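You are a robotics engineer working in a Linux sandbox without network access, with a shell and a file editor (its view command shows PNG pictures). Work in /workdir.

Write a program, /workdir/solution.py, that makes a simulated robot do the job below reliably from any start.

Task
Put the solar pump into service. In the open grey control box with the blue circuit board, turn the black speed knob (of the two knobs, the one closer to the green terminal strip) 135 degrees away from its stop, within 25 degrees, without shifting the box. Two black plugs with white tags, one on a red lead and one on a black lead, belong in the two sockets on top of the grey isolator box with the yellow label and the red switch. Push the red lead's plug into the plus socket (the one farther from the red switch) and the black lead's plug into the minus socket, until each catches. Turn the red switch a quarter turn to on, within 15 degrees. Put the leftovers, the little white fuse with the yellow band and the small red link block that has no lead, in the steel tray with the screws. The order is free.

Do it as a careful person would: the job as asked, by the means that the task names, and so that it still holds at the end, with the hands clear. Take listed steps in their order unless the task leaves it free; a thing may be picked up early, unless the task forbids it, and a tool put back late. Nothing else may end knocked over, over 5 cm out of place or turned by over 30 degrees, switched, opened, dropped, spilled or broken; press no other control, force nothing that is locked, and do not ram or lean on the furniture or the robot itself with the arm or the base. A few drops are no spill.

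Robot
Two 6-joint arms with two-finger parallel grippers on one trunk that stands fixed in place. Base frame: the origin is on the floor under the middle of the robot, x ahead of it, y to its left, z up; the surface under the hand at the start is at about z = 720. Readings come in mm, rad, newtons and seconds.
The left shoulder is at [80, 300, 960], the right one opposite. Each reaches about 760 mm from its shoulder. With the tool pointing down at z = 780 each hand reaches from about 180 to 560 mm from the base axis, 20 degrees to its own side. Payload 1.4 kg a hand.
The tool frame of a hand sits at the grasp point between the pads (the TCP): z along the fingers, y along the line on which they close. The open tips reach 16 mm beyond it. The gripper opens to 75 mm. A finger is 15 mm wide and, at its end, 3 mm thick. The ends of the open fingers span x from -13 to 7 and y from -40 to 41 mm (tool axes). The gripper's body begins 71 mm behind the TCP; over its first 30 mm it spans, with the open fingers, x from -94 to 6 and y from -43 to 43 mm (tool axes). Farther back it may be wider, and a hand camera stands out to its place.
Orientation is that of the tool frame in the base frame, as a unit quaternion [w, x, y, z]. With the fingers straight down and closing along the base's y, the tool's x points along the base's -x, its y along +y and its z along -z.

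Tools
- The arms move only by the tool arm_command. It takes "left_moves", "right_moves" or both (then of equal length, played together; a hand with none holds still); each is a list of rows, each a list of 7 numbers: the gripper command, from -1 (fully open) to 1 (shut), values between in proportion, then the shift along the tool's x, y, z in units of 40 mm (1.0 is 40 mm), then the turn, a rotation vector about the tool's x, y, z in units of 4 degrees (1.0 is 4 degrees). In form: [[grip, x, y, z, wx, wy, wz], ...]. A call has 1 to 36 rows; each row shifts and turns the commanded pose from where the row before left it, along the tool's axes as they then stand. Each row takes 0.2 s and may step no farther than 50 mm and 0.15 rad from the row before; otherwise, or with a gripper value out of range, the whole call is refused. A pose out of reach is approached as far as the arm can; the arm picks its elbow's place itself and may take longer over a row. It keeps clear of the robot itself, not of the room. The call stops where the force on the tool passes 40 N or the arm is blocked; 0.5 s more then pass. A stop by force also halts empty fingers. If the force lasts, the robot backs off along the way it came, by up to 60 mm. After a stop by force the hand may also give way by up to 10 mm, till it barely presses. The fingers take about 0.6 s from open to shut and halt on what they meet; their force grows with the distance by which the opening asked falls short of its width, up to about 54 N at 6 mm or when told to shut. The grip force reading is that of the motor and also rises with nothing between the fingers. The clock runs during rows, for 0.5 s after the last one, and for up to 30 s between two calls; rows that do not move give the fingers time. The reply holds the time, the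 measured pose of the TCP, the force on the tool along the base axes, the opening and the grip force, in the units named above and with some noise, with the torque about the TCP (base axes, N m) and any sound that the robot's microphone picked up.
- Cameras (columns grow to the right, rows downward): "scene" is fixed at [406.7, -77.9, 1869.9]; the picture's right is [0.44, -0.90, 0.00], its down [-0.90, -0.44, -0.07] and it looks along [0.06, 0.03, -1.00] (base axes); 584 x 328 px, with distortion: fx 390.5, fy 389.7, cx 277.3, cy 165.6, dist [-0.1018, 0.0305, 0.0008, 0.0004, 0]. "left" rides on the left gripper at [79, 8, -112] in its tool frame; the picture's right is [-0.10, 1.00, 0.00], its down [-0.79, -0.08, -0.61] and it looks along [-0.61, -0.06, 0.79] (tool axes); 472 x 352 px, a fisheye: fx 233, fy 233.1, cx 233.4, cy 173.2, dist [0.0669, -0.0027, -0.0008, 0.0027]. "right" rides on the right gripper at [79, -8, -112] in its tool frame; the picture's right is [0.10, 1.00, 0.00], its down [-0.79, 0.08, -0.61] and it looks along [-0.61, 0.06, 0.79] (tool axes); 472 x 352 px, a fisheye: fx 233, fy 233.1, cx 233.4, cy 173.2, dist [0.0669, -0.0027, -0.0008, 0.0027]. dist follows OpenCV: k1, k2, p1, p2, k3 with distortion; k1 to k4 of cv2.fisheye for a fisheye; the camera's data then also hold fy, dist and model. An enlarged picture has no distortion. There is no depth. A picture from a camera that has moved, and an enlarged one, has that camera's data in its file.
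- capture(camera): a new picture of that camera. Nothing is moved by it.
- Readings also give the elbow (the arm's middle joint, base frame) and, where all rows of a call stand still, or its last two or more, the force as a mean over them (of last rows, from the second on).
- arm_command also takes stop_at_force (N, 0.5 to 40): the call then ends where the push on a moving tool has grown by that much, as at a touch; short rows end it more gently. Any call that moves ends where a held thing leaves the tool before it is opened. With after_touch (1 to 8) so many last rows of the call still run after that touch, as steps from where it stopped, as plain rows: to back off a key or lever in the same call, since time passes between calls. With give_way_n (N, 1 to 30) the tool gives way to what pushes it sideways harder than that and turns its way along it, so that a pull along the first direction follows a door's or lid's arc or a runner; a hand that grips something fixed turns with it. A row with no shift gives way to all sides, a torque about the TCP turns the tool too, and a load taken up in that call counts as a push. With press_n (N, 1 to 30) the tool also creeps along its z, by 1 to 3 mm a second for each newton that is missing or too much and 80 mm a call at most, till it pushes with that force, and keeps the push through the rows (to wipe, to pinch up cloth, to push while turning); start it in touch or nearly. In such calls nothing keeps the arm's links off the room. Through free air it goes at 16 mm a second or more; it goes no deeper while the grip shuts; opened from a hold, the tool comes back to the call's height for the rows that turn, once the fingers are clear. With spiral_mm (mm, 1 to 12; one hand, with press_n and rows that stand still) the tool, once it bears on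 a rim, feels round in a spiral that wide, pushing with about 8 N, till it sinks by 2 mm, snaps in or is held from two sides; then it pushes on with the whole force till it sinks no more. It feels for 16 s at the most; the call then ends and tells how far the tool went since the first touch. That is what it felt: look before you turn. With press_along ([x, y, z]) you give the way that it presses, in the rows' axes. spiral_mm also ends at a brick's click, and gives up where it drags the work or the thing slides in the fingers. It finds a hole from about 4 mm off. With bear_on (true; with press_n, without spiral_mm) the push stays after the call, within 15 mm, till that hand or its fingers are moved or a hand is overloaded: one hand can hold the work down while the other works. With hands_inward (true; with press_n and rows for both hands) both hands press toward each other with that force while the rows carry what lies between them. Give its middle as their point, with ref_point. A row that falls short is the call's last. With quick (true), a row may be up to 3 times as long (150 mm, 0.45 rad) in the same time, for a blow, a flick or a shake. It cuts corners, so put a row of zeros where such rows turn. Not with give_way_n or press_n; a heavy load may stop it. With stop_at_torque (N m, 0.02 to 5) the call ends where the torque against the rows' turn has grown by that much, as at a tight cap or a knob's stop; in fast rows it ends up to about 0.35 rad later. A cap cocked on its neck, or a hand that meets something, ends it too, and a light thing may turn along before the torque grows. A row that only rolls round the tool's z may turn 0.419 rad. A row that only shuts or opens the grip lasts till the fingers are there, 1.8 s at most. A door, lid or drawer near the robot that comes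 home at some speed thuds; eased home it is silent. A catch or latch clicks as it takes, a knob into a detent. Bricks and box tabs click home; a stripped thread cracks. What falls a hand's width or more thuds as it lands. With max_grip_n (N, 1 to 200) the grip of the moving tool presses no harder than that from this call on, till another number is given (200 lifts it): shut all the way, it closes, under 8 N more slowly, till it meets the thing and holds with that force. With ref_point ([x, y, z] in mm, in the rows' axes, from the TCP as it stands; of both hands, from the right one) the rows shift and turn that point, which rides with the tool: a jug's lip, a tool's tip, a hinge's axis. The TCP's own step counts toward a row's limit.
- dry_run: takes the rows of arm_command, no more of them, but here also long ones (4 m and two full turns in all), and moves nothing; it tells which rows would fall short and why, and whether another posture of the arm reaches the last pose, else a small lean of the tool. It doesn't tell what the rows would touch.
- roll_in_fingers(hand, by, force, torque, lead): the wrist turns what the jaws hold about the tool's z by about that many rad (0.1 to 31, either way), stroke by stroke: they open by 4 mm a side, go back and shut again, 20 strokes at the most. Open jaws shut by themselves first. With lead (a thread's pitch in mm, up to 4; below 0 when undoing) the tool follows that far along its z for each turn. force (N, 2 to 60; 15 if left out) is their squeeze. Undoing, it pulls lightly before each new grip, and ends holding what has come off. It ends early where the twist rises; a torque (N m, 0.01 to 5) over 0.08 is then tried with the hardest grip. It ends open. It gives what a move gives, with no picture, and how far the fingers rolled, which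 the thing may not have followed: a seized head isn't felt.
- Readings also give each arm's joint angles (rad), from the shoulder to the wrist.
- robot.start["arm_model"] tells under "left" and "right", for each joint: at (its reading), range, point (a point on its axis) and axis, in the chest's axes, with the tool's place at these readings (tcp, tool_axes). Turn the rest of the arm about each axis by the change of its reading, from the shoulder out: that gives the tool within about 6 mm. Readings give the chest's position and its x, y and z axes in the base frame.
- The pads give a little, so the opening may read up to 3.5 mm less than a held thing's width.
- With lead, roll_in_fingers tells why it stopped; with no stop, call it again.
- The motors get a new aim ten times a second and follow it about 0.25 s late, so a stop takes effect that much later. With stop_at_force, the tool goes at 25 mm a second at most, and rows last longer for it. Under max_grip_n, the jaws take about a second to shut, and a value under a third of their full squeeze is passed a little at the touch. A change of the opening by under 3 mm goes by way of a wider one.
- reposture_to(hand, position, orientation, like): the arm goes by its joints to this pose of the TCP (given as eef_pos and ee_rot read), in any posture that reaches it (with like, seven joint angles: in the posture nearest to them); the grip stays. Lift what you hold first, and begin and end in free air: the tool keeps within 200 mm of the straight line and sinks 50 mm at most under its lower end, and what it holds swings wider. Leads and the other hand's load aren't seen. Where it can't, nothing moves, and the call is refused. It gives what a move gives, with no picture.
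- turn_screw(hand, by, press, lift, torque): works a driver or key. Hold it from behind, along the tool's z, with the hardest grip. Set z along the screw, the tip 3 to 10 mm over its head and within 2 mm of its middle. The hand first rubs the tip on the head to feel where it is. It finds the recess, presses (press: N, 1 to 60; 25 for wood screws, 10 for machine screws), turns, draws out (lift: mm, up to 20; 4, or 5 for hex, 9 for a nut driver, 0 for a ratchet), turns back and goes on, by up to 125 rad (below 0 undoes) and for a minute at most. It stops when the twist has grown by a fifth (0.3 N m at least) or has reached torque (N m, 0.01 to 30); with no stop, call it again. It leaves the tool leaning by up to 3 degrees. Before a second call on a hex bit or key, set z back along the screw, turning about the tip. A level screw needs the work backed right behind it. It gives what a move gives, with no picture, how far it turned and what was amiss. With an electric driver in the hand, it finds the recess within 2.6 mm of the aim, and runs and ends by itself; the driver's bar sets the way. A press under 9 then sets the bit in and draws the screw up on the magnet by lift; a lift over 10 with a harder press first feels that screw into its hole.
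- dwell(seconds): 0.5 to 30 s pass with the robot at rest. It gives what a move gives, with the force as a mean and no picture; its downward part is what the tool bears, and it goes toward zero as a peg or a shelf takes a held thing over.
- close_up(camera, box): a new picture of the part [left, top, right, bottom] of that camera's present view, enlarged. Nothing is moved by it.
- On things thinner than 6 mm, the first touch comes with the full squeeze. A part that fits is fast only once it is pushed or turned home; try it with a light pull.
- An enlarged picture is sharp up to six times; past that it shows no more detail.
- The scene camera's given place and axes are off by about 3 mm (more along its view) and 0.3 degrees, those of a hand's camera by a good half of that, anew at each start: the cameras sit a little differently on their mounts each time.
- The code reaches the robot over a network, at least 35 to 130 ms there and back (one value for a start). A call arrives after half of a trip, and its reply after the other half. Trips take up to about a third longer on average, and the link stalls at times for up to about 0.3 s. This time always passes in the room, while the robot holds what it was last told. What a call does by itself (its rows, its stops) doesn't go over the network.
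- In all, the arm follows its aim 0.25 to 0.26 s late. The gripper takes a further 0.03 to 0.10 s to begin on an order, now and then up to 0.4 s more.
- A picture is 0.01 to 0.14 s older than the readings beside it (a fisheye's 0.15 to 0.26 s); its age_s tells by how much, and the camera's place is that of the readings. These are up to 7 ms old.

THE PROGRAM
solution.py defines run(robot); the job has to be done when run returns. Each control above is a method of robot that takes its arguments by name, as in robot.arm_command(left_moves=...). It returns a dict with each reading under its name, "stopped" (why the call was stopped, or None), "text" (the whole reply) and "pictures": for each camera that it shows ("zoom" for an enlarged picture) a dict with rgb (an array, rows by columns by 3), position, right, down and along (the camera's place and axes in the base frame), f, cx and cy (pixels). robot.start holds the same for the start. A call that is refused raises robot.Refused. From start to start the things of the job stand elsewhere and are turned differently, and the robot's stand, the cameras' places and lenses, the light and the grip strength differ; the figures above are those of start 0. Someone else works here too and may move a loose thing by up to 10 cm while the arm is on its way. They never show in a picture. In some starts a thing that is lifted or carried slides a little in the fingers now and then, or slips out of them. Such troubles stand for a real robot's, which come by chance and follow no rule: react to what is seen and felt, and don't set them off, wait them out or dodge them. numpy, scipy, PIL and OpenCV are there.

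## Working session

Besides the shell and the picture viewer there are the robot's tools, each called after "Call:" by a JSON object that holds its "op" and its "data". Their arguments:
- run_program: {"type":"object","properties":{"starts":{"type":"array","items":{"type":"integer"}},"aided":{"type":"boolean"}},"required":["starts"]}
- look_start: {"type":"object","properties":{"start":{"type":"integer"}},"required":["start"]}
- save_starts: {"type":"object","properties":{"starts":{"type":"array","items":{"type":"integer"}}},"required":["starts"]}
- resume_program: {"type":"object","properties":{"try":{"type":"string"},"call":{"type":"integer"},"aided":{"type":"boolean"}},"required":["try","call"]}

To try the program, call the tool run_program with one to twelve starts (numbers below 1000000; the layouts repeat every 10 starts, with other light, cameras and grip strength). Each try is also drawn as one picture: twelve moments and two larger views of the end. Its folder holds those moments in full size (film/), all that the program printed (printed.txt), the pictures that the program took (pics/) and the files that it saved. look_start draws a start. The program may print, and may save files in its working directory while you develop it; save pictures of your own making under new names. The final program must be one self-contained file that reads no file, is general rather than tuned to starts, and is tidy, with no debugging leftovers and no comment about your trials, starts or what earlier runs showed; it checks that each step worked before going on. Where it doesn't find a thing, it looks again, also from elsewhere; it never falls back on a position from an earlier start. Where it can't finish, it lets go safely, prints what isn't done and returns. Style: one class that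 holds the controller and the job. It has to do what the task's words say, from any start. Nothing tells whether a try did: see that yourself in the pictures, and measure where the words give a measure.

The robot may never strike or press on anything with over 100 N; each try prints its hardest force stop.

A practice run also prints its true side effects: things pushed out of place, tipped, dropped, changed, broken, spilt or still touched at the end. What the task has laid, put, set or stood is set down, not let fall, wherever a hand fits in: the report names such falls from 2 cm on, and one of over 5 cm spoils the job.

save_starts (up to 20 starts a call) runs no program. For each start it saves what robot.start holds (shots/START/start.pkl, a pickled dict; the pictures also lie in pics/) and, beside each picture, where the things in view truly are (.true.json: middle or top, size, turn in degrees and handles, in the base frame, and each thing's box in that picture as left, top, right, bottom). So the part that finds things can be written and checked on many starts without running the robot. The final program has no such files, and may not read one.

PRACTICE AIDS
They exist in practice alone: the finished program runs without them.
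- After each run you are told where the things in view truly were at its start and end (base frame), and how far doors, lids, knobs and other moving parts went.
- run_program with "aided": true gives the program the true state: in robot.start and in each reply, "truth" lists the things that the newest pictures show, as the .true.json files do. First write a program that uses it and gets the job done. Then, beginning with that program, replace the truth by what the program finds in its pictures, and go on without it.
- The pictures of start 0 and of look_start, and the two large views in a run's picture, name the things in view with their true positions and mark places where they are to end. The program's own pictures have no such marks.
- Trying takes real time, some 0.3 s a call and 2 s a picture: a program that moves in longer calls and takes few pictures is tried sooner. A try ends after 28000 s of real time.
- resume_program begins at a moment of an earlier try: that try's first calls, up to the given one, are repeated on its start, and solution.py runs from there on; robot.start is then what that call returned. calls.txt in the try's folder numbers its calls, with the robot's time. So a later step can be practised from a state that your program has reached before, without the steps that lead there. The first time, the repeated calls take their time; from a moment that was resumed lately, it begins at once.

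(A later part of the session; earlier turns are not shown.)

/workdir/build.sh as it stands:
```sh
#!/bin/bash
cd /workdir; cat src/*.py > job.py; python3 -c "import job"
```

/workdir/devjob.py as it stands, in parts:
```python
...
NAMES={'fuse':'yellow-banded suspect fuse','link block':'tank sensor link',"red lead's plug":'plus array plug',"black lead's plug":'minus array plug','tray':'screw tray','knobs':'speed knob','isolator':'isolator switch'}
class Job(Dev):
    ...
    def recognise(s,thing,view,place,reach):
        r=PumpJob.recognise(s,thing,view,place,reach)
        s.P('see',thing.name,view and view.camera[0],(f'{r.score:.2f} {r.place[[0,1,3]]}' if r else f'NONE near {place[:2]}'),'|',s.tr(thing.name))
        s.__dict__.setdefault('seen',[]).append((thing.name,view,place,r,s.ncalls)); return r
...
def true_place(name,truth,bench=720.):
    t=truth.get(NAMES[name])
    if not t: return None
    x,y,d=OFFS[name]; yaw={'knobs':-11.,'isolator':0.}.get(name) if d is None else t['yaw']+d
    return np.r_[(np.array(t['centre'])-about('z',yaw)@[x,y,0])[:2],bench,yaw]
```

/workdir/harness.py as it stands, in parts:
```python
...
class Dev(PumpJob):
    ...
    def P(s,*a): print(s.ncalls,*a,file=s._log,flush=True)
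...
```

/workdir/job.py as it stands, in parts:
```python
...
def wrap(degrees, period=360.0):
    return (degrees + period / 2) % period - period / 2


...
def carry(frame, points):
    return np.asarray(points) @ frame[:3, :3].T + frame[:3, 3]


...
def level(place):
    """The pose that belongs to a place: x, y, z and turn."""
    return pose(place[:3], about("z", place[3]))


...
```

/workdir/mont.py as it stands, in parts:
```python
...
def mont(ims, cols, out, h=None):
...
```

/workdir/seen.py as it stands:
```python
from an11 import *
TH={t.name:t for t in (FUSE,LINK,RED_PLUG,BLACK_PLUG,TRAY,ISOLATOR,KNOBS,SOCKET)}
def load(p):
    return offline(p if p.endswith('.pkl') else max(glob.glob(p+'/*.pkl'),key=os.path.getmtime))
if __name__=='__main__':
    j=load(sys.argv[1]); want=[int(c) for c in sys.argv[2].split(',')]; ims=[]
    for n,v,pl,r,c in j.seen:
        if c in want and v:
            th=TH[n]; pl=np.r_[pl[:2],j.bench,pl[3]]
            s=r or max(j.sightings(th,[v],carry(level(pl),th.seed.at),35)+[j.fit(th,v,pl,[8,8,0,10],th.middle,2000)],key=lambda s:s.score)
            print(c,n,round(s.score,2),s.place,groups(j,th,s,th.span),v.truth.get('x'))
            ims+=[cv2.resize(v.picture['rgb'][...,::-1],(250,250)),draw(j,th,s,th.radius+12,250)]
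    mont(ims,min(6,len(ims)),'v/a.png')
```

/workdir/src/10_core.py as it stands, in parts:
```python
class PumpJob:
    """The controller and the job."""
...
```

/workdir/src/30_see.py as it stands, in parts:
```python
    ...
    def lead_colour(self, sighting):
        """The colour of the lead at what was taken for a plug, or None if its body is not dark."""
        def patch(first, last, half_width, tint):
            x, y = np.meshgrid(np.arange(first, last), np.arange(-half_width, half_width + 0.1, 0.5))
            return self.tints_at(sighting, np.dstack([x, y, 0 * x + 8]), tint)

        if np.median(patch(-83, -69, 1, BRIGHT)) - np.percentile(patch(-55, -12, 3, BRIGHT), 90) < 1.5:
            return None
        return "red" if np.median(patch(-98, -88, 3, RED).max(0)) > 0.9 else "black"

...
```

Call:
{"op": "run_program", "data": {"starts": [30,31,32,33,34,35,36,37,38,39], "aided": true}}

```text
start 30: the program ran to its end; ended at 218 s after 145 calls; force stops 0; side effects: none; picture: runs/031_start30/film.png
truly, at the start (base frame, mm): speed knob middle [592.0, 239.0, 773.0], turned to 0.0 degrees (shut 0.0, open 270.0); plus array plug middle [419.0, -21.0, 729.0], turned 0.0 degrees; array isolator box middle [680.0, -230.0, 780.0], turned -90.0 degrees; minus array plug middle [451.0, 220.0, 729.0], turned 171.0 degrees; isolator switch middle [665.0, -278.0, 794.0], turned to 0.0 degrees (shut 0.0, open 90.0); yellow-banded suspect fuse middle [216.0, 2.0, 725.0], turned -177.0 degrees; screw tray middle [274.0, -308.0, 728.0], turned 163.0 degrees; tank sensor link middle [214.0, -30.0, 727.0], turned -90.0 degrees; sensor gland nut middle [489.0, 276.0, 767.0], turned to 0.0 degrees (shut 0.0, open 180.0); knurled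 cover screw middle [281.0, -273.0, 728.0], turned -148.0 degrees; pump gland nut middle [492.0, 307.0, 767.0], turned to 0.0 degrees (shut 0.0, open 180.0); solar gland nut middle [502.0, 342.0, 767.0], turned to 0.0 degrees (shut 0.0, open 180.0); knurled cover screw middle [274.0, -295.0, 728.0], turned -148.0 degrees; battery gland nut middle [509.0, 366.0, 767.0], turned to 0.0 degrees (shut 0.0, open 180.0); knurled cover screw middle [268.0, -317.0, 728.0], turned -148.0 degrees; knurled cover screw middle [261.0, -339.0, 728.0], turned -148.0 degrees
truly, at the end (base frame, mm): speed knob middle [592.0, 239.0, 773.0], turned to 0.0 degrees (shut 0.0, open 270.0); plus array plug middle [419.0, -21.0, 729.0], turned 0.0 degrees; array isolator box middle [680.0, -230.0, 780.0], turned -90.0 degrees; minus array plug middle [451.0, 220.0, 729.0], turned 171.0 degrees; isolator switch middle [665.0, -278.0, 794.0], turned to 0.0 degrees (shut 0.0, open 90.0); yellow-banded suspect fuse middle [216.0, 2.0, 725.0], turned -177.0 degrees; screw tray middle [274.0, -308.0, 728.0], turned 163.0 degrees; tank sensor link middle [214.0, -30.0, 727.0], turned -90.0 degrees; timer knob middle [624.0, 232.0, 773.0], turned to 0.0 degrees (shut 0.0, open 270.0); TANK terminal screw middle [558.0, 259.0, 766.0], turned to 0.0 degrees (shut 0.0, open 360.0); COM2 terminal screw middle [560.0, 268.0, 766.0], turned to 0.0 degrees (shut 0.0, open 360.0); COM1 terminal screw middle [562.0, 277.0, 766.0], turned to 0.0 degrees (shut 0.0, open 360.0); WELL terminal screw middle [564.0, 287.0, 766.0], turned to 0.0 degrees (shut 0.0, open 360.0); W terminal screw middle [567.0, 302.0, 766.0], turned to 0.0 degrees (shut 0.0, open 360.0); V terminal screw middle [569.0, 311.0,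 766.0], turned to 0.0 degrees (shut 0.0, open 360.0); U terminal screw middle [571.0, 321.0, 766.0], turned to 0.0 degrees (shut 0.0, open 360.0)
truly, parts that move: speed knob turns from 0 (shut) to 270 (open) degrees: 0 at the start, 0 to 0 on the way, 0 at the end; isolator switch turns from 0 (shut) to 90 (open) degrees: 0 at the start, 0 to 0 on the way, 0 at the end; sensor gland nut turns from 0 (shut) to 180 (open) degrees: 0 at the start, 0 to 0 on the way, 0 at the end; pump gland nut turns from 0 (shut) to 180 (open) degrees: 0 at the start, 0 to 0 on the way, 0 at the end; solar gland nut turns from 0 (shut) to 180 (open) degrees: 0 at the start, 0 to 0 on the way, 0 at the end; battery gland nut turns from 0 (shut) to 180 (open) degrees: 0 at the start, 0 to 0 on the way, 0 at the end; mode switch turns from -25 (shut) to 25 (open) degrees: 0 at the start, 0 to 0 on the way, 0 at the end; COM2 terminal screw turns from 0 (shut) to 360 (open) degrees: 0 at the start, 0 to 0 on the way, 0 at the end

start 31: the program ran to its end; ended at 228 s after 145 calls; force stops 0; side effects: none; picture: runs/031_start31/film.png
truly, at the start (base frame, mm): plus array plug middle [469.0, -21.0, 729.0], turned 0.0 degrees; array isolator box middle [730.0, -230.0, 780.0], turned -90.0 degrees; minus array plug middle [501.0, 220.0, 729.0], turned 171.0 degrees; isolator switch middle [715.0, -278.0, 794.0], turned to 0.0 degrees (shut 0.0, open 90.0); yellow-banded suspect fuse middle [410.0, -25.0, 725.0], turned -167.0 degrees; screw tray middle [222.0, -135.0, 728.0], turned -124.0 degrees; tank sensor link middle [264.0, -30.0, 727.0], turned -90.0 degrees; knurled cover screw middle [248.0, -157.0, 728.0], turned -76.0 degrees; knurled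 cover screw middle [229.0, -144.0, 728.0], turned -76.0 degrees; knurled cover screw middle [209.0, -131.0, 728.0], turned -76.0 degrees; knurled cover screw middle [190.0, -118.0, 728.0], turned -76.0 degrees; sensor gland nut middle [539.0, 276.0, 767.0], turned to 0.0 degrees (shut 0.0, open 180.0); pump gland nut middle [542.0, 307.0, 767.0], turned to 0.0 degrees (shut 0.0, open 180.0); solar gland nut middle [552.0, 342.0, 767.0], turned to 0.0 degrees (shut 0.0, open 180.0); battery gland nut middle [559.0, 366.0, 767.0], turned to 0.0 degrees (shut 0.0, open 180.0); P+ fork lug middle [525.0, -155.0, 724.0], turned 114.0 degrees
truly, at the end (base frame, mm): speed knob middle [642.0, 239.0, 773.0], turned to 0.0 degrees (shut 0.0, open 270.0); plus array plug middle [469.0, -21.0, 729.0], turned 0.0 degrees; array isolator box middle [730.0, -230.0, 780.0], turned -90.0 degrees; minus array plug middle [501.0, 220.0, 729.0], turned 171.0 degrees; isolator switch middle [715.0, -278.0, 794.0], turned to 0.0 degrees (shut 0.0, open 90.0); yellow-banded suspect fuse middle [410.0, -25.0, 725.0], turned -167.0 degrees; screw tray middle [222.0, -135.0, 728.0], turned -124.0 degrees; tank sensor link middle [264.0, -30.0, 727.0], turned -90.0 degrees; TANK terminal screw middle [608.0, 259.0, 766.0], turned to 0.0 degrees (shut 0.0, open 360.0); COM2 terminal screw middle [610.0, 268.0, 766.0], turned to 0.0 degrees (shut 0.0, open 360.0); COM1 terminal screw middle [612.0, 277.0, 766.0], turned to 0.0 degrees (shut 0.0, open 360.0); timer knob middle [674.0, 232.0, 773.0], turned to 0.0 degrees (shut 0.0, open 270.0); WELL terminal screw middle [614.0, 287.0, 766.0], turned to 0.0 degrees (shut 0.0, open 360.0); W terminal screw middle [617.0, 302.0, 766.0], turned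 to 0.0 degrees (shut 0.0, open 360.0); V terminal screw middle [619.0, 311.0, 766.0], turned to 0.0 degrees (shut 0.0, open 360.0); sensor gland nut middle [539.0, 276.0, 767.0], turned to 0.0 degrees (shut 0.0, open 180.0)
truly, parts that move: isolator switch turns from 0 (shut) to 90 (open) degrees: 0 at the start, 0 to 0 on the way, 0 at the end; sensor gland nut turns from 0 (shut) to 180 (open) degrees: 0 at the start, 0 to 0 on the way, 0 at the end; pump gland nut turns from 0 (shut) to 180 (open) degrees: 0 at the start, 0 to 0 on the way, 0 at the end; solar gland nut turns from 0 (shut) to 180 (open) degrees: 0 at the start, 0 to 0 on the way, 0 at the end; battery gland nut turns from 0 (shut) to 180 (open) degrees: 0 at the start, 0 to 0 on the way, 0 at the end; speed knob turns from 0 (shut) to 270 (open) degrees: 0 at the start, 0 to 0 on the way, 0 at the end; mode switch turns from -25 (shut) to 25 (open) degrees: 0 at the start, 0 to 0 on the way, 0 at the end; TANK terminal screw turns from 0 (shut) to 360 (open) degrees: 0 at the start, 0 to 0 on the way, 0 at the end

start 32: the program ran to its end; ended at 221 s after 144 calls; force stops 0; side effects: none; picture: runs/031_start32/film.png
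truly, at the start (base frame, mm): plus array plug middle [419.0, 29.0, 729.0], turned 0.0 degrees; array isolator box middle [680.0, -180.0, 780.0], turned -90.0 degrees; minus array plug middle [451.0, 270.0, 729.0], turned 171.0 degrees; isolator switch middle [665.0, -228.0, 794.0], turned to 0.0 degrees (shut 0.0, open 90.0); yellow-banded suspect fuse middle [259.0, 70.0, 725.0], turned -1.0 degrees; screw tray middle [287.0, -137.0, 728.0], turned 147.0 degrees; tank sensor link middle [214.0, 20.0, 727.0], turned -90.0 degrees; knurled cover screw middle [278.0, -144.0, 728.0], turned -165.0 degrees; knurled cover screw middle [266.0, -163.0, 728.0], turned -165.0 degrees; knurled cover screw middle [291.0, -124.0, 728.0], turned -165.0 degrees; knurled cover screw middle [304.0, -105.0, 728.0], turned -165.0 degrees; solar gland nut middle [502.0, 392.0, 767.0], turned to 0.0 degrees (shut 0.0, open 180.0); battery gland nut middle [509.0, 416.0, 767.0], turned to 0.0 degrees (shut 0.0, open 180.0); pump gland nut middle [492.0, 358.0, 767.0], turned to 0.0 degrees (shut 0.0, open 180.0); sensor gland nut middle [489.0, 326.0, 767.0], turned to 0.0 degrees (shut 0.0, open 180.0); black array lead middle [417.0, 632.0, 723.0]
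truly, at the end (base frame, mm): speed knob middle [592.0, 289.0, 773.0], turned to 0.0 degrees (shut 0.0, open 270.0); plus array plug middle [419.0, 29.0, 729.0], turned 0.0 degrees; array isolator box middle [680.0, -180.0, 780.0], turned -90.0 degrees; minus array plug middle [451.0, 270.0, 729.0], turned 171.0 degrees; isolator switch middle [665.0, -228.0, 794.0], turned to 0.0 degrees (shut 0.0, open 90.0); yellow-banded suspect fuse middle [259.0, 70.0, 725.0], turned -1.0 degrees; screw tray middle [287.0, -137.0, 728.0], turned 147.0 degrees; tank sensor link middle [214.0, 20.0, 727.0], turned -90.0 degrees; timer knob middle [624.0, 283.0, 773.0], turned to 0.0 degrees (shut 0.0, open 270.0); TANK terminal screw middle [558.0, 309.0, 766.0], turned to 0.0 degrees (shut 0.0, open 360.0); COM2 terminal screw middle [560.0, 318.0, 766.0], turned to 0.0 degrees (shut 0.0, open 360.0); COM1 terminal screw middle [562.0, 327.0, 766.0], turned to 0.0 degrees (shut 0.0, open 360.0); WELL terminal screw middle [564.0, 337.0, 766.0], turned to 0.0 degrees (shut 0.0, open 360.0); W terminal screw middle [566.0, 352.0, 766.0], turned to 0.0 degrees (shut 0.0, open 360.0); V terminal screw middle [568.0, 361.0, 766.0], turned to 0.0 degrees (shut 0.0, open 360.0); U terminal screw middle [570.0, 371.0, 766.0], turned to 0.0 degrees (shut 0.0, open 360.0)
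truly, parts that move: isolator switch turns from 0 (shut) to 90 (open) degrees: 0 at the start, 0 to 0 on the way, 0 at the end; solar gland nut turns from 0 (shut) to 180 (open) degrees: 0 at the start, 0 to 0 on the way, 0 at the end; battery gland nut turns from 0 (shut) to 180 (open) degrees: 0 at the start, 0 to 0 on the way, 0 at the end; pump gland nut turns from 0 (shut) to 180 (open) degrees: 0 at the start, 0 to 0 on the way, 0 at the end; sensor gland nut turns from 0 (shut) to 180 (open) degrees: 0 at the start, 0 to 0 on the way, 0 at the end; speed knob turns from 0 (shut) to 270 (open) degrees: 0 at the start, 0 to 0 on the way, 0 at the end; mode switch turns from -25 (shut) to 25 (open) degrees: 0 at the start, 0 to 0 on the way, 0 at the end; TANK terminal screw turns from 0 (shut) to 360 (open) degrees: 0 at the start, 0 to 0 on the way, 0 at the end

start 33: the program ran to its end; ended at 237 s after 152 calls; force stops 0; side effects: none; picture: runs/031_start33/film.png
truly, at the start (base frame, mm): speed knob middle [592.0, 289.0, 773.0], turned to 0.0 degrees (shut 0.0, open 270.0); plus array plug middle [419.0, 29.0, 729.0], turned 0.0 degrees; array isolator box middle [680.0, -180.0, 780.0], turned -90.0 degrees; minus array plug middle [451.0, 270.0, 729.0], turned 171.0 degrees; isolator switch middle [665.0, -228.0, 794.0], turned to 0.0 degrees (shut 0.0, open 90.0); yellow-banded suspect fuse middle [270.0, 142.0, 725.0], turned -86.0 degrees; screw tray middle [306.0, -44.0, 728.0], turned -173.0 degrees; tank sensor link middle [214.0, 20.0, 727.0], turned -90.0 degrees; red array lead middle [440.0, -243.0, 723.0]; terminal screwdriver middle [547.0, -137.0, 732.0], turned 2.0 degrees; P+ fork lug middle [475.0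, -105.0, 724.0], turned 114.0 degrees; knurled cover screw middle [307.0, -78.0, 728.0], turned -124.0 degrees; black test probe middle [642.0, -399.0, 726.0], turned -90.0 degrees; black test lead middle [655.0, -346.0, 727.0]; knurled cover screw middle [304.0, -55.0, 728.0], turned -124.0 degrees; red test probe middle [642.0, -442.0, 726.0], turned -90.0 degrees
truly, at the end (base frame, mm): speed knob middle [592.0, 289.0, 773.0], turned to 0.0 degrees (shut 0.0, open 270.0); plus array plug middle [419.0, 29.0, 729.0], turned 0.0 degrees; array isolator box middle [680.0, -180.0, 780.0], turned -90.0 degrees; minus array plug middle [451.0, 270.0, 729.0], turned 171.0 degrees; isolator switch middle [665.0, -228.0, 794.0], turned to 0.0 degrees (shut 0.0, open 90.0); yellow-banded suspect fuse middle [270.0, 142.0, 725.0], turned -86.0 degrees; screw tray middle [306.0, -44.0, 728.0], turned -173.0 degrees; tank sensor link middle [214.0, 20.0, 727.0], turned -90.0 degrees; timer knob middle [624.0, 283.0, 773.0], turned to 0.0 degrees (shut 0.0, open 270.0); TANK terminal screw middle [558.0, 309.0, 766.0], turned to 0.0 degrees (shut 0.0, open 360.0); COM2 terminal screw middle [560.0, 318.0, 766.0], turned to 0.0 degrees (shut 0.0, open 360.0); COM1 terminal screw middle [562.0, 327.0, 766.0], turned to 0.0 degrees (shut 0.0, open 360.0); WELL terminal screw middle [564.0, 337.0, 766.0], turned to 0.0 degrees (shut 0.0, open 360.0); W terminal screw middle [566.0, 352.0, 766.0], turned to 0.0 degrees (shut 0.0, open 360.0); V terminal screw middle [568.0, 361.0, 766.0], turned to 0.0 degrees (shut 0.0, open 360.0); U terminal screw middle [570.0, 371.0, 766.0], turned to 0.0 degrees (shut 0.0, open 360.0)
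truly, parts that move: speed knob turns from 0 (shut) to 270 (open) degrees: 0 at the start, 0 to 0 on the way, 0 at the end; isolator switch turns from 0 (shut) to 90 (open) degrees: 0 at the start, 0 to 0 on the way, 0 at the end; mode switch turns from -25 (shut) to 25 (open) degrees: 0 at the start, 0 to 0 on the way, 0 at the end; solar gland nut turns from 0 (shut) to 180 (open) degrees: 0 at the start, 0 to 0 on the way, 0 at the end; battery gland nut turns from 0 (shut) to 180 (open) degrees: 0 at the start, 0 to 0 on the way, 0 at the end; pump gland nut turns from 0 (shut) to 180 (open) degrees: 0 at the start, 0 to 0 on the way, 0 at the end; sensor gland nut turns from 0 (shut) to 180 (open) degrees: 0 at the start, 0 to 0 on the way, 0 at the end; TANK terminal screw turns from 0 (shut) to 360 (open) degrees: 0 at the start, 0 to 0 on the way, 0 at the end

start 34: the program ran to its end; ended at 220 s after 146 calls; force stops 0; side effects: none; picture: runs/031_start34/film.png
truly, at the start (base frame, mm): plus array plug middle [469.0, -21.0, 729.0], turned 0.0 degrees; array isolator box middle [730.0, -230.0, 780.0], turned -90.0 degrees; minus array plug middle [501.0, 220.0, 729.0], turned 171.0 degrees; isolator switch middle [715.0, -278.0, 794.0], turned to 0.0 degrees (shut 0.0, open 90.0); yellow-banded suspect fuse middle [222.0, 67.0, 725.0], turned 171.0 degrees; screw tray middle [277.0, -190.0, 728.0], turned -54.0 degrees; tank sensor link middle [264.0, -30.0, 727.0], turned -90.0 degrees; knurled cover screw middle [287.0, -187.0, 728.0], turned -6.0 degrees; knurled cover screw middle [306.0, -174.0, 728.0], turned -6.0 degrees; knurled cover screw middle [269.0, -200.0, 728.0], turned -6.0 degrees; knurled cover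 screw middle [250.0, -214.0, 728.0], turned -6.0 degrees; black array lead middle [467.0, 582.0, 723.0]; red array lead middle [490.0, -293.0, 723.0]; P+ fork lug middle [525.0, -155.0, 724.0], turned 114.0 degrees; battery gland nut middle [559.0, 366.0, 767.0], turned to 0.0 degrees (shut 0.0, open 180.0); solar gland nut middle [552.0, 342.0, 767.0], turned to 0.0 degrees (shut 0.0, open 180.0)
truly, at the end (base frame, mm): speed knob middle [642.0, 239.0, 773.0], turned to 0.0 degrees (shut 0.0, open 270.0); plus array plug middle [469.0, -21.0, 729.0], turned 0.0 degrees; array isolator box middle [730.0, -230.0, 780.0], turned -90.0 degrees; minus array plug middle [501.0, 220.0, 729.0], turned 171.0 degrees; isolator switch middle [715.0, -278.0, 794.0], turned to 0.0 degrees (shut 0.0, open 90.0); yellow-banded suspect fuse middle [222.0, 67.0, 725.0], turned 171.0 degrees; screw tray middle [277.0, -190.0, 728.0], turned -54.0 degrees; tank sensor link middle [264.0, -30.0, 727.0], turned -90.0 degrees; TANK terminal screw middle [608.0, 259.0, 766.0], turned to 0.0 degrees (shut 0.0, open 360.0); COM2 terminal screw middle [610.0, 268.0, 766.0], turned to 0.0 degrees (shut 0.0, open 360.0); timer knob middle [674.0, 232.0, 773.0], turned to 0.0 degrees (shut 0.0, open 270.0); COM1 terminal screw middle [612.0, 277.0, 766.0], turned to 0.0 degrees (shut 0.0, open 360.0); WELL terminal screw middle [614.0, 287.0, 766.0], turned to 0.0 degrees (shut 0.0, open 360.0); W terminal screw middle [617.0, 302.0, 766.0], turned to 0.0 degrees (shut 0.0, open 360.0); sensor gland nut middle [539.0, 276.0, 767.0], turned to 0.0 degrees (shut 0.0, open 180.0); V terminal screw middle [619.0, 311.0, 766.0], turned to 0.0 degrees (shut 0.0, open 360.0)
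truly, parts that move: isolator switch turns from 0 (shut) to 90 (open) degrees: 0 at the start, 0 to 0 on the way, 0 at the end; battery gland nut turns from 0 (shut) to 180 (open) degrees: 0 at the start, 0 to 0 on the way, 0 at the end; solar gland nut turns from 0 (shut) to 180 (open) degrees: 0 at the start, 0 to 0 on the way, 0 at the end; speed knob turns from 0 (shut) to 270 (open) degrees: 0 at the start, 0 to 0 on the way, 0 at the end; pump gland nut turns from 0 (shut) to 180 (open) degrees: 0 at the start, 0 to 0 on the way, 0 at the end; sensor gland nut turns from 0 (shut) to 180 (open) degrees: 0 at the start, 0 to 0 on the way, 0 at the end; TANK terminal screw turns from 0 (shut) to 360 (open) degrees: 0 at the start, 0 to 0 on the way, 0 at the end; COM2 terminal screw turns from 0 (shut) to 360 (open) degrees: 0 at the start, 0 to 0 on the way, 0 at the end

start 35: the program ran to its end; ended at 225 s after 147 calls; force stops 0; side effects: none; picture: runs/031_start35/film.png
truly, at the start (base frame, mm): speed knob middle [642.0, 239.0, 773.0], turned to 0.0 degrees (shut 0.0, open 270.0); plus array plug middle [469.0, -21.0, 729.0], turned 0.0 degrees; array isolator box middle [730.0, -230.0, 780.0], turned -90.0 degrees; minus array plug middle [501.0, 220.0, 729.0], turned 171.0 degrees; isolator switch middle [715.0, -278.0, 794.0], turned to 0.0 degrees (shut 0.0, open 90.0); yellow-banded suspect fuse middle [205.0, 90.0, 725.0], turned -58.0 degrees; screw tray middle [197.0, -188.0, 728.0], turned 177.0 degrees; tank sensor link middle [264.0, -30.0, 727.0], turned -90.0 degrees; knurled cover screw middle [195.0, -152.0, 728.0], turned -134.0 degrees; knurled cover screw middle [194.0, -175.0, 728.0], turned -134.0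 degrees; knurled cover screw middle [193.0, -198.0, 728.0], turned -134.0 degrees; knurled cover screw middle [192.0, -221.0, 728.0], turned -134.0 degrees; sensor gland nut middle [539.0, 276.0, 767.0], turned to 0.0 degrees (shut 0.0, open 180.0); pump gland nut middle [542.0, 307.0, 767.0], turned to 0.0 degrees (shut 0.0, open 180.0); solar gland nut middle [552.0, 342.0, 767.0], turned to 0.0 degrees (shut 0.0, open 180.0); battery gland nut middle [559.0, 366.0, 767.0], turned to 0.0 degrees (shut 0.0, open 180.0)
truly, at the end (base frame, mm): speed knob middle [642.0, 239.0, 773.0], turned to 0.0 degrees (shut 0.0, open 270.0); plus array plug middle [469.0, -21.0, 729.0], turned 0.0 degrees; array isolator box middle [730.0, -230.0, 780.0], turned -90.0 degrees; minus array plug middle [501.0, 220.0, 729.0], turned 171.0 degrees; isolator switch middle [715.0, -278.0, 794.0], turned to 0.0 degrees (shut 0.0, open 90.0); screw tray middle [197.0, -188.0, 728.0], turned 177.0 degrees; tank sensor link middle [264.0, -30.0, 727.0], turned -90.0 degrees; TANK terminal screw middle [608.0, 259.0, 766.0], turned to 0.0 degrees (shut 0.0, open 360.0); COM2 terminal screw middle [610.0, 268.0, 766.0], turned to 0.0 degrees (shut 0.0, open 360.0); COM1 terminal screw middle [612.0, 277.0, 766.0], turned to 0.0 degrees (shut 0.0, open 360.0); timer knob middle [674.0, 232.0, 773.0], turned to 0.0 degrees (shut 0.0, open 270.0); WELL terminal screw middle [614.0, 287.0, 766.0], turned to 0.0 degrees (shut 0.0, open 360.0); W terminal screw middle [617.0, 302.0, 766.0], turned to 0.0 degrees (shut 0.0, open 360.0); sensor gland nut middle [539.0, 276.0, 767.0], turned to 0.0 degrees (shut 0.0, open 180.0); V terminal screw middle [619.0, 311.0, 766.0], turned to 0.0 degrees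 (shut 0.0, open 360.0); U terminal screw middle [621.0, 321.0, 766.0], turned to 0.0 degrees (shut 0.0, open 360.0)
truly, parts that move: speed knob turns from 0 (shut) to 270 (open) degrees: 0 at the start, 0 to 0 on the way, 0 at the end; isolator switch turns from 0 (shut) to 90 (open) degrees: 0 at the start, 0 to 0 on the way, 0 at the end; sensor gland nut turns from 0 (shut) to 180 (open) degrees: 0 at the start, 0 to 0 on the way, 0 at the end; pump gland nut turns from 0 (shut) to 180 (open) degrees: 0 at the start, 0 to 0 on the way, 0 at the end; solar gland nut turns from 0 (shut) to 180 (open) degrees: 0 at the start, 0 to 0 on the way, 0 at the end; battery gland nut turns from 0 (shut) to 180 (open) degrees: 0 at the start, 0 to 0 on the way, 0 at the end; mode switch turns from -25 (shut) to 25 (open) degrees: 0 at the start, 0 to 0 on the way, 0 at the end; TANK terminal screw turns from 0 (shut) to 360 (open) degrees: 0 at the start, 0 to 0 on the way, 0 at the end

start 36: the program ran to its end; ended at 231 s after 146 calls; force stops 0; side effects: none; picture: runs/031_start36/film.png
truly, at the start (base frame, mm): plus array plug middle [419.0, -21.0, 729.0], turned 0.0 degrees; array isolator box middle [680.0, -230.0, 780.0], turned -90.0 degrees; minus array plug middle [451.0, 220.0, 729.0], turned 171.0 degrees; isolator switch middle [665.0, -278.0, 794.0], turned to 0.0 degrees (shut 0.0, open 90.0); yellow-banded suspect fuse middle [278.0, 64.0, 725.0], turned -113.0 degrees; screw tray middle [297.0, -244.0, 728.0], turned 53.0 degrees; tank sensor link middle [214.0, -30.0, 727.0], turned -90.0 degrees; knurled cover screw middle [272.0, -221.0, 728.0], turned 102.0 degrees; knurled cover screw middle [291.0, -235.0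, 728.0], turned 102.0 degrees; knurled cover screw middle [309.0, -249.0, 728.0], turned 102.0 degrees; knurled cover screw middle [328.0, -262.0, 728.0], turned 102.0 degrees; battery gland nut middle [509.0, 366.0, 767.0], turned to 0.0 degrees (shut 0.0, open 180.0); solar gland nut middle [502.0, 342.0, 767.0], turned to 0.0 degrees (shut 0.0, open 180.0); black array lead middle [417.0, 582.0, 723.0]; pump gland nut middle [492.0, 308.0, 767.0], turned to 0.0 degrees (shut 0.0, open 180.0); sensor gland nut middle [489.0, 276.0, 767.0], turned to 0.0 degrees (shut 0.0, open 180.0)
truly, at the end (base frame, mm): speed knob middle [592.0, 239.0, 773.0], turned to 0.0 degrees (shut 0.0, open 270.0); plus array plug middle [419.0, -21.0, 729.0], turned 0.0 degrees; array isolator box middle [680.0, -230.0, 780.0], turned -90.0 degrees; minus array plug middle [451.0, 220.0, 729.0], turned 171.0 degrees; isolator switch middle [665.0, -278.0, 794.0], turned to 0.0 degrees (shut 0.0, open 90.0); yellow-banded suspect fuse middle [278.0, 64.0, 725.0], turned -113.0 degrees; screw tray middle [297.0, -244.0, 728.0], turned 53.0 degrees; tank sensor link middle [214.0, -30.0, 727.0], turned -90.0 degrees; timer knob middle [624.0, 233.0, 773.0], turned to 0.0 degrees (shut 0.0, open 270.0); TANK terminal screw middle [558.0, 259.0, 766.0], turned to 0.0 degrees (shut 0.0, open 360.0); COM2 terminal screw middle [560.0, 268.0, 766.0], turned to 0.0 degrees (shut 0.0, open 360.0); COM1 terminal screw middle [562.0, 277.0, 766.0], turned to 0.0 degrees (shut 0.0, open 360.0); WELL terminal screw middle [564.0, 287.0, 766.0], turned to 0.0 degrees (shut 0.0, open 360.0); W terminal screw middle [566.0, 302.0, 766.0], turned to 0.0 degrees (shut 0.0, open 360.0); V terminal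 screw middle [568.0, 311.0, 766.0], turned to 0.0 degrees (shut 0.0, open 360.0); U terminal screw middle [570.0, 321.0, 766.0], turned to 0.0 degrees (shut 0.0, open 360.0)
truly, parts that move: isolator switch turns from 0 (shut) to 90 (open) degrees: 0 at the start, 0 to 0 on the way, 0 at the end; battery gland nut turns from 0 (shut) to 180 (open) degrees: 0 at the start, 0 to 0 on the way, 0 at the end; solar gland nut turns from 0 (shut) to 180 (open) degrees: 0 at the start, 0 to 0 on the way, 0 at the end; pump gland nut turns from 0 (shut) to 180 (open) degrees: 0 at the start, 0 to 0 on the way, 0 at the end; sensor gland nut turns from 0 (shut) to 180 (open) degrees: 0 at the start, 0 to 0 on the way, 0 at the end; speed knob turns from 0 (shut) to 270 (open) degrees: 0 at the start, 0 to 0 on the way, 0 at the end; mode switch turns from -25 (shut) to 25 (open) degrees: 0 at the start, 0 to 0 on the way, 0 at the end; COM2 terminal screw turns from 0 (shut) to 360 (open) degrees: 0 at the start, 0 to 0 on the way, 0 at the end

start 37: the program ran to its end; ended at 234 s after 148 calls; force stops 0; side effects: none; picture: runs/031_start37/film.png
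truly, at the start (base frame, mm): plus array plug middle [419.0, 29.0, 729.0], turned 0.0 degrees; array isolator box middle [680.0, -180.0, 780.0], turned -90.0 degrees; minus array plug middle [451.0, 270.0, 729.0], turned 171.0 degrees; isolator switch middle [665.0, -228.0, 794.0], turned to 0.0 degrees (shut 0.0, open 90.0); yellow-banded suspect fuse middle [413.0, 108.0, 725.0], turned -20.0 degrees; screw tray middle [203.0, -207.0, 728.0], turned -95.0 degrees; tank sensor link middle [214.0, 20.0, 727.0], turned -90.0 degrees; red array lead middle [440.0, -243.0, 723.0]; knurled cover screw middle [236.0, -214.0, 728.0], turned -47.0 degrees; terminal screwdriver middle [547.0, -137.0, 732.0], turned 2.0 degrees; knurled cover screw middle [213.0, -212.0, 728.0], turned -47.0 degrees; P+ fork lug middle [475.0, -105.0, 724.0], turned 114.0 degrees; knurled cover screw middle [190.0, -209.0, 728.0], turned -47.0 degrees; knurled cover screw middle [167.0, -207.0, 728.0], turned -47.0 degrees; black test probe middle [642.0, -399.0, 726.0], turned -90.0 degrees; black test lead middle [655.0, -346.0, 727.0]
truly, at the end (base frame, mm): speed knob middle [592.0, 289.0, 773.0], turned to 0.0 degrees (shut 0.0, open 270.0); plus array plug middle [419.0, 29.0, 729.0], turned 0.0 degrees; array isolator box middle [680.0, -180.0, 780.0], turned -90.0 degrees; minus array plug middle [451.0, 270.0, 729.0], turned 171.0 degrees; isolator switch middle [665.0, -228.0, 794.0], turned to 0.0 degrees (shut 0.0, open 90.0); yellow-banded suspect fuse middle [413.0, 108.0, 725.0], turned -20.0 degrees; screw tray middle [203.0, -207.0, 728.0], turned -95.0 degrees; tank sensor link middle [214.0, 20.0, 727.0], turned -90.0 degrees; TANK terminal screw middle [558.0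, 309.0, 766.0], turned to 0.0 degrees (shut 0.0, open 360.0); timer knob middle [624.0, 283.0, 773.0], turned to 0.0 degrees (shut 0.0, open 270.0); COM2 terminal screw middle [560.0, 318.0, 766.0], turned to 0.0 degrees (shut 0.0, open 360.0); COM1 terminal screw middle [562.0, 327.0, 766.0], turned to 0.0 degrees (shut 0.0, open 360.0); WELL terminal screw middle [564.0, 337.0, 766.0], turned to 0.0 degrees (shut 0.0, open 360.0); W terminal screw middle [566.0, 352.0, 766.0], turned to 0.0 degrees (shut 0.0, open 360.0); V terminal screw middle [568.0, 361.0, 766.0], turned to 0.0 degrees (shut 0.0, open 360.0); U terminal screw middle [570.0, 371.0, 766.0], turned to 0.0 degrees (shut 0.0, open 360.0)
truly, parts that move: isolator switch turns from 0 (shut) to 90 (open) degrees: 0 at the start, 0 to 0 on the way, 0 at the end; solar gland nut turns from 0 (shut) to 180 (open) degrees: 0 at the start, 0 to 0 on the way, 0 at the end; battery gland nut turns from 0 (shut) to 180 (open) degrees: 0 at the start, 0 to 0 on the way, 0 at the end; pump gland nut turns from 0 (shut) to 180 (open) degrees: 0 at the start, 0 to 0 on the way, 0 at the end; speed knob turns from 0 (shut) to 270 (open) degrees: 0 at the start, 0 to 0 on the way, 0 at the end; mode switch turns from -25 (shut) to 25 (open) degrees: 0 at the start, 0 to 0 on the way, 0 at the end; sensor gland nut turns from 0 (shut) to 180 (open) degrees: 0 at the start, 0 to 0 on the way, 0 at the end; TANK terminal screw turns from 0 (shut) to 360 (open) degrees: 0 at the start, 0 to 0 on the way, 0 at the end

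start 38: the program ran to its end; ended at 237 s after 148 calls; force stops 0; side effects: none; picture: runs/031_start38/film.png
truly, at the start (base frame, mm): plus array plug middle [469.0, 29.0, 729.0], turned 0.0 degrees; array isolator box middle [730.0, -180.0, 780.0], turned -90.0 degrees; minus array plug middle [501.0, 270.0, 729.0], turned 171.0 degrees; isolator switch middle [715.0, -228.0, 794.0], turned to 0.0 degrees (shut 0.0, open 90.0); yellow-banded suspect fuse middle [359.0, 146.0, 725.0], turned -65.0 degrees; screw tray middle [243.0, -140.0, 728.0], turned -69.0 degrees; tank sensor link middle [264.0, 20.0, 727.0], turned -90.0 degrees; knurled cover screw middle [254.0, -140.0, 728.0], turned -21.0 degrees; knurled cover screw middle [275.0, -132.0, 728.0], turned -21.0 degrees; knurled cover screw middle [232.0, -148.0, 728.0], turned -21.0 degrees; knurled cover screw middle [211.0, -156.0, 728.0], turned -21.0 degrees; black array lead middle [467.0, 632.0, 723.0]; solar gland nut middle [552.0, 392.0, 767.0], turned to 0.0 degrees (shut 0.0, open 180.0); battery gland nut middle [559.0, 416.0, 767.0], turned to 0.0 degrees (shut 0.0, open 180.0); pump gland nut middle [542.0, 357.0, 767.0], turned to 0.0 degrees (shut 0.0, open 180.0); sensor gland nut middle [539.0, 326.0, 767.0], turned to 0.0 degrees (shut 0.0, open 180.0)
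truly, at the end (base frame, mm): speed knob middle [642.0, 289.0, 773.0], turned to 0.0 degrees (shut 0.0, open 270.0); plus array plug middle [469.0, 29.0, 729.0], turned 0.0 degrees; array isolator box middle [730.0, -180.0, 780.0], turned -90.0 degrees; minus array plug middle [501.0, 270.0, 729.0], turned 171.0 degrees; isolator switch middle [715.0, -228.0, 794.0], turned to 0.0 degrees (shut 0.0, open 90.0); yellow-banded suspect fuse middle [359.0, 146.0, 725.0], turned -65.0 degrees; screw tray middle [243.0, -140.0, 728.0], turned -69.0 degrees; tank sensor link middle [264.0, 20.0, 727.0], turned -90.0 degrees; TANK terminal screw middle [608.0, 309.0, 766.0], turned to 0.0 degrees (shut 0.0, open 360.0); COM2 terminal screw middle [610.0, 318.0, 766.0], turned to 0.0 degrees (shut 0.0, open 360.0); COM1 terminal screw middle [612.0, 327.0, 766.0], turned to 0.0 degrees (shut 0.0, open 360.0); timer knob middle [674.0, 282.0, 773.0], turned to 0.0 degrees (shut 0.0, open 270.0); WELL terminal screw middle [614.0, 337.0, 766.0], turned to 0.0 degrees (shut 0.0, open 360.0); W terminal screw middle [617.0, 352.0, 766.0], turned to 0.0 degrees (shut 0.0, open 360.0); sensor gland nut middle [539.0, 326.0, 767.0], turned to 0.0 degrees (shut 0.0, open 180.0); V terminal screw middle [619.0, 361.0, 766.0], turned to 0.0 degrees (shut 0.0, open 360.0)
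truly, parts that move: isolator switch turns from 0 (shut) to 90 (open) degrees: 0 at the start, 0 to 0 on the way, 0 at the end; solar gland nut turns from 0 (shut) to 180 (open) degrees: 0 at the start, 0 to 0 on the way, 0 at the end; battery gland nut turns from 0 (shut) to 180 (open) degrees: 0 at the start, 0 to 0 on the way, 0 at the end; pump gland nut turns from 0 (shut) to 180 (open) degrees: 0 at the start, 0 to 0 on the way, 0 at the end; sensor gland nut turns from 0 (shut) to 180 (open) degrees: 0 at the start, 0 to 0 on the way, 0 at the end; mode switch turns from -25 (shut) to 25 (open) degrees: 0 at the start, 0 to 0 on the way, 0 at the end; speed knob turns from 0 (shut) to 270 (open) degrees: 0 at the start, 0 to 0 on the way, 0 at the end; TANK terminal screw turns from 0 (shut) to 360 (open) degrees: 0 at the start, 0 to 0 on the way, 0 at the end

start 39: the program ran to its end; ended at 232 s after 144 calls; force stops 0; side effects: none; picture: runs/031_start39/film.png
truly, at the start (base frame, mm): speed knob middle [592.0, 289.0, 773.0], turned to 0.0 degrees (shut 0.0, open 270.0); plus array plug middle [419.0, 29.0, 729.0], turned 0.0 degrees; array isolator box middle [680.0, -180.0, 780.0], turned -90.0 degrees; minus array plug middle [451.0, 270.0, 729.0], turned 171.0 degrees; isolator switch middle [665.0, -228.0, 794.0], turned to 0.0 degrees (shut 0.0, open 90.0); yellow-banded suspect fuse middle [260.0, 66.0, 725.0], turned -19.0 degrees; screw tray middle [278.0, -160.0, 728.0], turned -160.0 degrees; tank sensor link middle [214.0, 20.0, 727.0], turned -90.0 degrees; knurled cover screw middle [263.0, -128.0, 728.0], turned -112.0 degrees; knurled cover screw middle [270.0, -149.0, 728.0], turned -112.0 degrees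; knurled cover screw middle [278.0, -171.0, 728.0], turned -112.0 degrees; knurled cover screw middle [286.0, -193.0, 728.0], turned -112.0 degrees; sensor gland nut middle [489.0, 326.0, 767.0], turned to 0.0 degrees (shut 0.0, open 180.0); pump gland nut middle [492.0, 357.0, 767.0], turned to 0.0 degrees (shut 0.0, open 180.0); solar gland nut middle [502.0, 392.0, 767.0], turned to 0.0 degrees (shut 0.0, open 180.0); battery gland nut middle [509.0, 416.0, 767.0], turned to 0.0 degrees (shut 0.0, open 180.0)
truly, at the end (base frame, mm): speed knob middle [592.0, 289.0, 773.0], turned to 0.0 degrees (shut 0.0, open 270.0); plus array plug middle [419.0, 29.0, 729.0], turned 0.0 degrees; array isolator box middle [680.0, -180.0, 780.0], turned -90.0 degrees; minus array plug middle [451.0, 270.0, 729.0], turned 171.0 degrees; isolator switch middle [665.0, -228.0, 794.0], turned to 0.0 degrees (shut 0.0, open 90.0); yellow-banded suspect fuse middle [260.0, 66.0, 725.0], turned -19.0 degrees; screw tray middle [278.0, -160.0, 728.0], turned -160.0 degrees; tank sensor link middle [214.0, 20.0, 727.0], turned -90.0 degrees; timer knob middle [624.0, 282.0, 773.0], turned to 0.0 degrees (shut 0.0, open 270.0); TANK terminal screw middle [558.0, 309.0, 766.0], turned to 0.0 degrees (shut 0.0, open 360.0); COM2 terminal screw middle [560.0, 318.0, 766.0], turned to 0.0 degrees (shut 0.0, open 360.0); COM1 terminal screw middle [562.0, 327.0, 766.0], turned to 0.0 degrees (shut 0.0, open 360.0); WELL terminal screw middle [564.0, 337.0, 766.0], turned to 0.0 degrees (shut 0.0, open 360.0); W terminal screw middle [567.0, 352.0, 766.0], turned to 0.0 degrees (shut 0.0, open 360.0); V terminal screw middle [569.0, 361.0, 766.0], turned to 0.0 degrees (shut 0.0, open 360.0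); U terminal screw middle [571.0, 371.0, 766.0], turned to 0.0 degrees (shut 0.0, open 360.0)
truly, parts that move: speed knob turns from 0 (shut) to 270 (open) degrees: 0 at the start, 0 to 0 on the way, 0 at the end; isolator switch turns from 0 (shut) to 90 (open) degrees: 0 at the start, 0 to 0 on the way, 0 at the end; sensor gland nut turns from 0 (shut) to 180 (open) degrees: 0 at the start, 0 to 0 on the way, 0 at the end; pump gland nut turns from 0 (shut) to 180 (open) degrees: 0 at the start, 0 to 0 on the way, 0 at the end; solar gland nut turns from 0 (shut) to 180 (open) degrees: 0 at the start, 0 to 0 on the way, 0 at the end; battery gland nut turns from 0 (shut) to 180 (open) degrees: 0 at the start, 0 to 0 on the way, 0 at the end; mode switch turns from -25 (shut) to 25 (open) degrees: 0 at the start, 0 to 0 on the way, 0 at the end; TANK terminal screw turns from 0 (shut) to 360 (open) degrees: 0 at the start, 0 to 0 on the way, 0 at the end
```

```bash
cd /workdir && cat > mkds.py <<'EOF'
from seen import *
from devjob import *
D=[]
def light(j): return {k:j.__dict__[k] for k in ('arms','room','lenses','reading')}
def strip(v): return Record(**{k:x for k,x in v.__dict__.items() if k not in('truth','marks')})
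for r in sorted(glob.glob('runs/031_*')+glob.glob('runs/029_*')+glob.glob('runs/026_*')+glob.glob('runs/025_*')+glob.glob('runs/03[2-9]_*')+glob.glob('runs/0[4-9]?_*')):
    if not glob.glob(r+'/*.pkl'): continue
    j=load(r); E=[]; N=[]
    if hasattr(j,'data'): E=[(n,strip(v),p,f'k{k}') for n,v,p,k in j.data]
    else:
        for n,v,pl,res,c in j.seen:
            if not v or n not in NAMES: continue
            p=true_place(n,v.truth,j.bench); t=v.truth.get(NAMES[n])
            if p is None or np.linalg.norm(p[:2]-pl[:2])>40:
                if not any(m==n and np.linalg.norm(q[:2]-pl[:2])<20 for m,_,q,_ in N): N.append((n,strip(v),pl,f'c{c}'))
                continue
            if any(m==n and np.linalg.norm(w.read[:3,3]-v.read[:3,3])<25 and np.linalg.norm(q-p)<5 and w.opening-v.opening<5 for m,w,q,_ in E): continue
            E.append((n,strip(v),p,f'c{c}'))
    for a in j.arms.values(): a.load=None
    D.append((r[-2:] if r[-3]=='t' else r[-3:],light(j),E,N)); print(r[5:],len(E),len(N),end='; ')
pickle.dump(D,open('ds_close.pkl','wb'))
EOF
python3 mkds.py; cat > ev.py <<'EOF'
from seen import *
from devjob import NAMES
from multiprocessing import Pool
D=pickle.load(open('/workdir/ds_close.pkl','rb'))
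def mk(d):
    j=PumpJob.__new__(PumpJob); j.__dict__.update(d); j.random=np.random.default_rng(0); j.places={}; return j
def items(name,neg=False): return [(mk(d),r+':'+tag,v,p) for r,d,E,N in D for n,v,p,tag in (N if neg else E) if n==name]
def err(th,s,p): return np.linalg.norm((carry(level(s.place),th.middle)-carry(level(p),th.middle))[:2]),abs(wrap(s.place[3]-p[3],180 if th.name in('fuse','tray') else 360))
def one(a):
    name,k,neg=a; j,tag,v,p=items(name,neg)[k]; th=copy.copy(TH[name]); good=th.good; th.good=0.1
    s=j.recognise(th,v,p+(0 if neg else [4,-4,0,4]),30)
    return tag,s and Record(place=s.place,score=s.score,look=getattr(s,'look',None)),s and err(th,s,p)
def evaluate(name,show=True):
    th=TH[name]
    with Pool(2) as P: R=P.map(one,[(name,k,False) for k in range(len(items(name)))]); N=P.map(one,[(name,k,True) for k in range(len(items(name,True)))])
    sc=np.array([s.score if s else 0 for _,s,_ in R]); bad=[k for k,(t,s,e) in enumerate(R) if not s or s.score<th.good+0.05 or e[0]>17 or e[1]>5]
    print(name,len(R),'pct',np.round(100*np.percentile(sc,[0,5,25,50])).tolist(),'good',th.good,'BAD',*[f"{R[k][0]}={sc[k]:.2f}"+(f"/{R[k][2][0]:.0f}mm{R[k][2][1]:.0f}d" if R[k][1] else '') for k in bad[:16]],len(bad),'NEG',sorted([(round(s.score*100),t) for t,s,e in N if s])[::-1][:4])
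    return R,bad
if __name__=='__main__':
    for n in TH:
        if n!='socket' and (len(sys.argv)<2 or any(a in n for a in sys.argv[1:])): evaluate(n)
EOF
sed -i 's/np.percentile(patch(-55, -12, 3, BRIGHT), 90) < 1.5/np.percentile(patch(-55, -12, 6, BRIGHT), 40) < 1.5/' src/30_see.py && ./build.sh && time OMP_NUM_THREADS=1 python3 ev.py
```

```text
025_start10 16 0; 026_start11 16 0; 026_start12 18 0; 026_start13 17 0; 026_start14 16 0; 029_start15 15 2; 029_start16 23 0; 029_start17 9 8; 029_start18 17 3; 029_start19 13 7; 029_start23 18 0; 031_start30 17 0; 031_start31 17 0; 031_start32 17 0; 031_start33 17 0; 031_start34 17 0; 031_start35 17 0; 031_start36 17 0; 031_start37 17 0; 031_start38 17 0; 031_start39 17 0; fuse 58 pct [21.0, 25.0, 90.0, 92.0] good 0.7 BAD 15:c95=0.72/12mm3d 19:c87=0.21/35mm71d 32:k0=0.21/9mm1d 32:k1=0.30/41mm74d 32:k2=0.37/9mm1d 34:k0=0.30/41mm16d 34:k1=0.21/7mm27d 34:k2=0.26/7mm30d 37:k1=0.66/3mm0d 9 NEG [(55, '19:c98'), (45, '19:c93'), (37, '19:c259'), (34, '19:c103')]
link block 51 pct [38.0, 76.0, 86.0, 89.0] good 0.58 BAD 32:k0=0.38/6mm175d 1 NEG []
red lead's plug 58 pct [66.0, 70.0, 78.0, 81.0] good 0.55 BAD 0 NEG []
black lead's plug 75 pct [42.0, 57.0, 68.0, 75.0] good 0.55 BAD 13:c294=0.53/8mm0d 16:c617=0.42/6mm1d 30:k1=0.57/3mm2d 34:k2=0.56/5mm4d 36:k1=0.58/6mm0d 5 NEG [(82, '18:c637')]
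tray 43 pct [38.0, 44.0, 59.0, 76.0] good 0.45 BAD 15:c83=0.47/9mm1d 15:c115=0.46/8mm1d 17:c82=0.43/4mm0d 18:c106=0.49/10mm0d 35:k1=0.38/3mm1d 37:k0=0.47/5mm1d 37:k1=0.43/4mm2d 7 NEG [(34, '17:c282'), (30, '17:c119'), (24, '17:c497'), (23, '17:c87')]
isolator 31 pct [40.0, 48.0, 56.0, 61.0] good 0.43 BAD 34:k0=0.40/17mm1d 34:k1=0.46/15mm0d 2 NEG []
knobs 32 pct [25.0, 35.0, 58.0, 80.0] good 0.55 BAD 12:c169=0.60/10mm0d 16:c166=0.39/11mm1d 16:c169=0.38/9mm0d 30:k0=0.52/10mm0d 30:k1=0.58/6mm0d 34:k0=0.39/13mm1d 34:k1=0.38/12mm1d 36:k1=0.58/9mm0d 38:k0=0.25/7mm1d 38:k1=0.31/6mm7d 10 NEG []
real	1m40.851s
user	2m42.543s
sys	0m22.564s
```

```bash
cd /workdir && cat > sh1.py <<'EOF'
from ev import *
def pick(name,tag,neg=False): return next(x for x in items(name,neg) if x[1]==tag)
if __name__=='__main__':
  ims=[]
  for a in sys.argv[1:]:
    n,tags=a.split('=') ; n=next(k for k in TH if k.startswith(n))
    for tag in tags.split(','):
        j,_,v,p=pick(n,tag.strip('-'),tag[0]=='-'); ims.append(cv2.putText(cv2.resize(v.picture['rgb'][...,::-1],(230,230),interpolation=cv2.INTER_AREA),tag,(3,14),0,.5,(255,0,255),2))
  mont(ims,min(6,len(ims)),'v/a.png')
EOF
python3 sh1.py fuse=32:k0,32:k1,34:k0,34:k1,37:k1,15:c95 link=32:k0 black=-18:c637,34:k2 tray=35:k1,37:k0,15:c115 iso=34:k0 knobs=34:k0,38:k0,38:k1,30:k0,12:c169
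```

```text
(no output)
```

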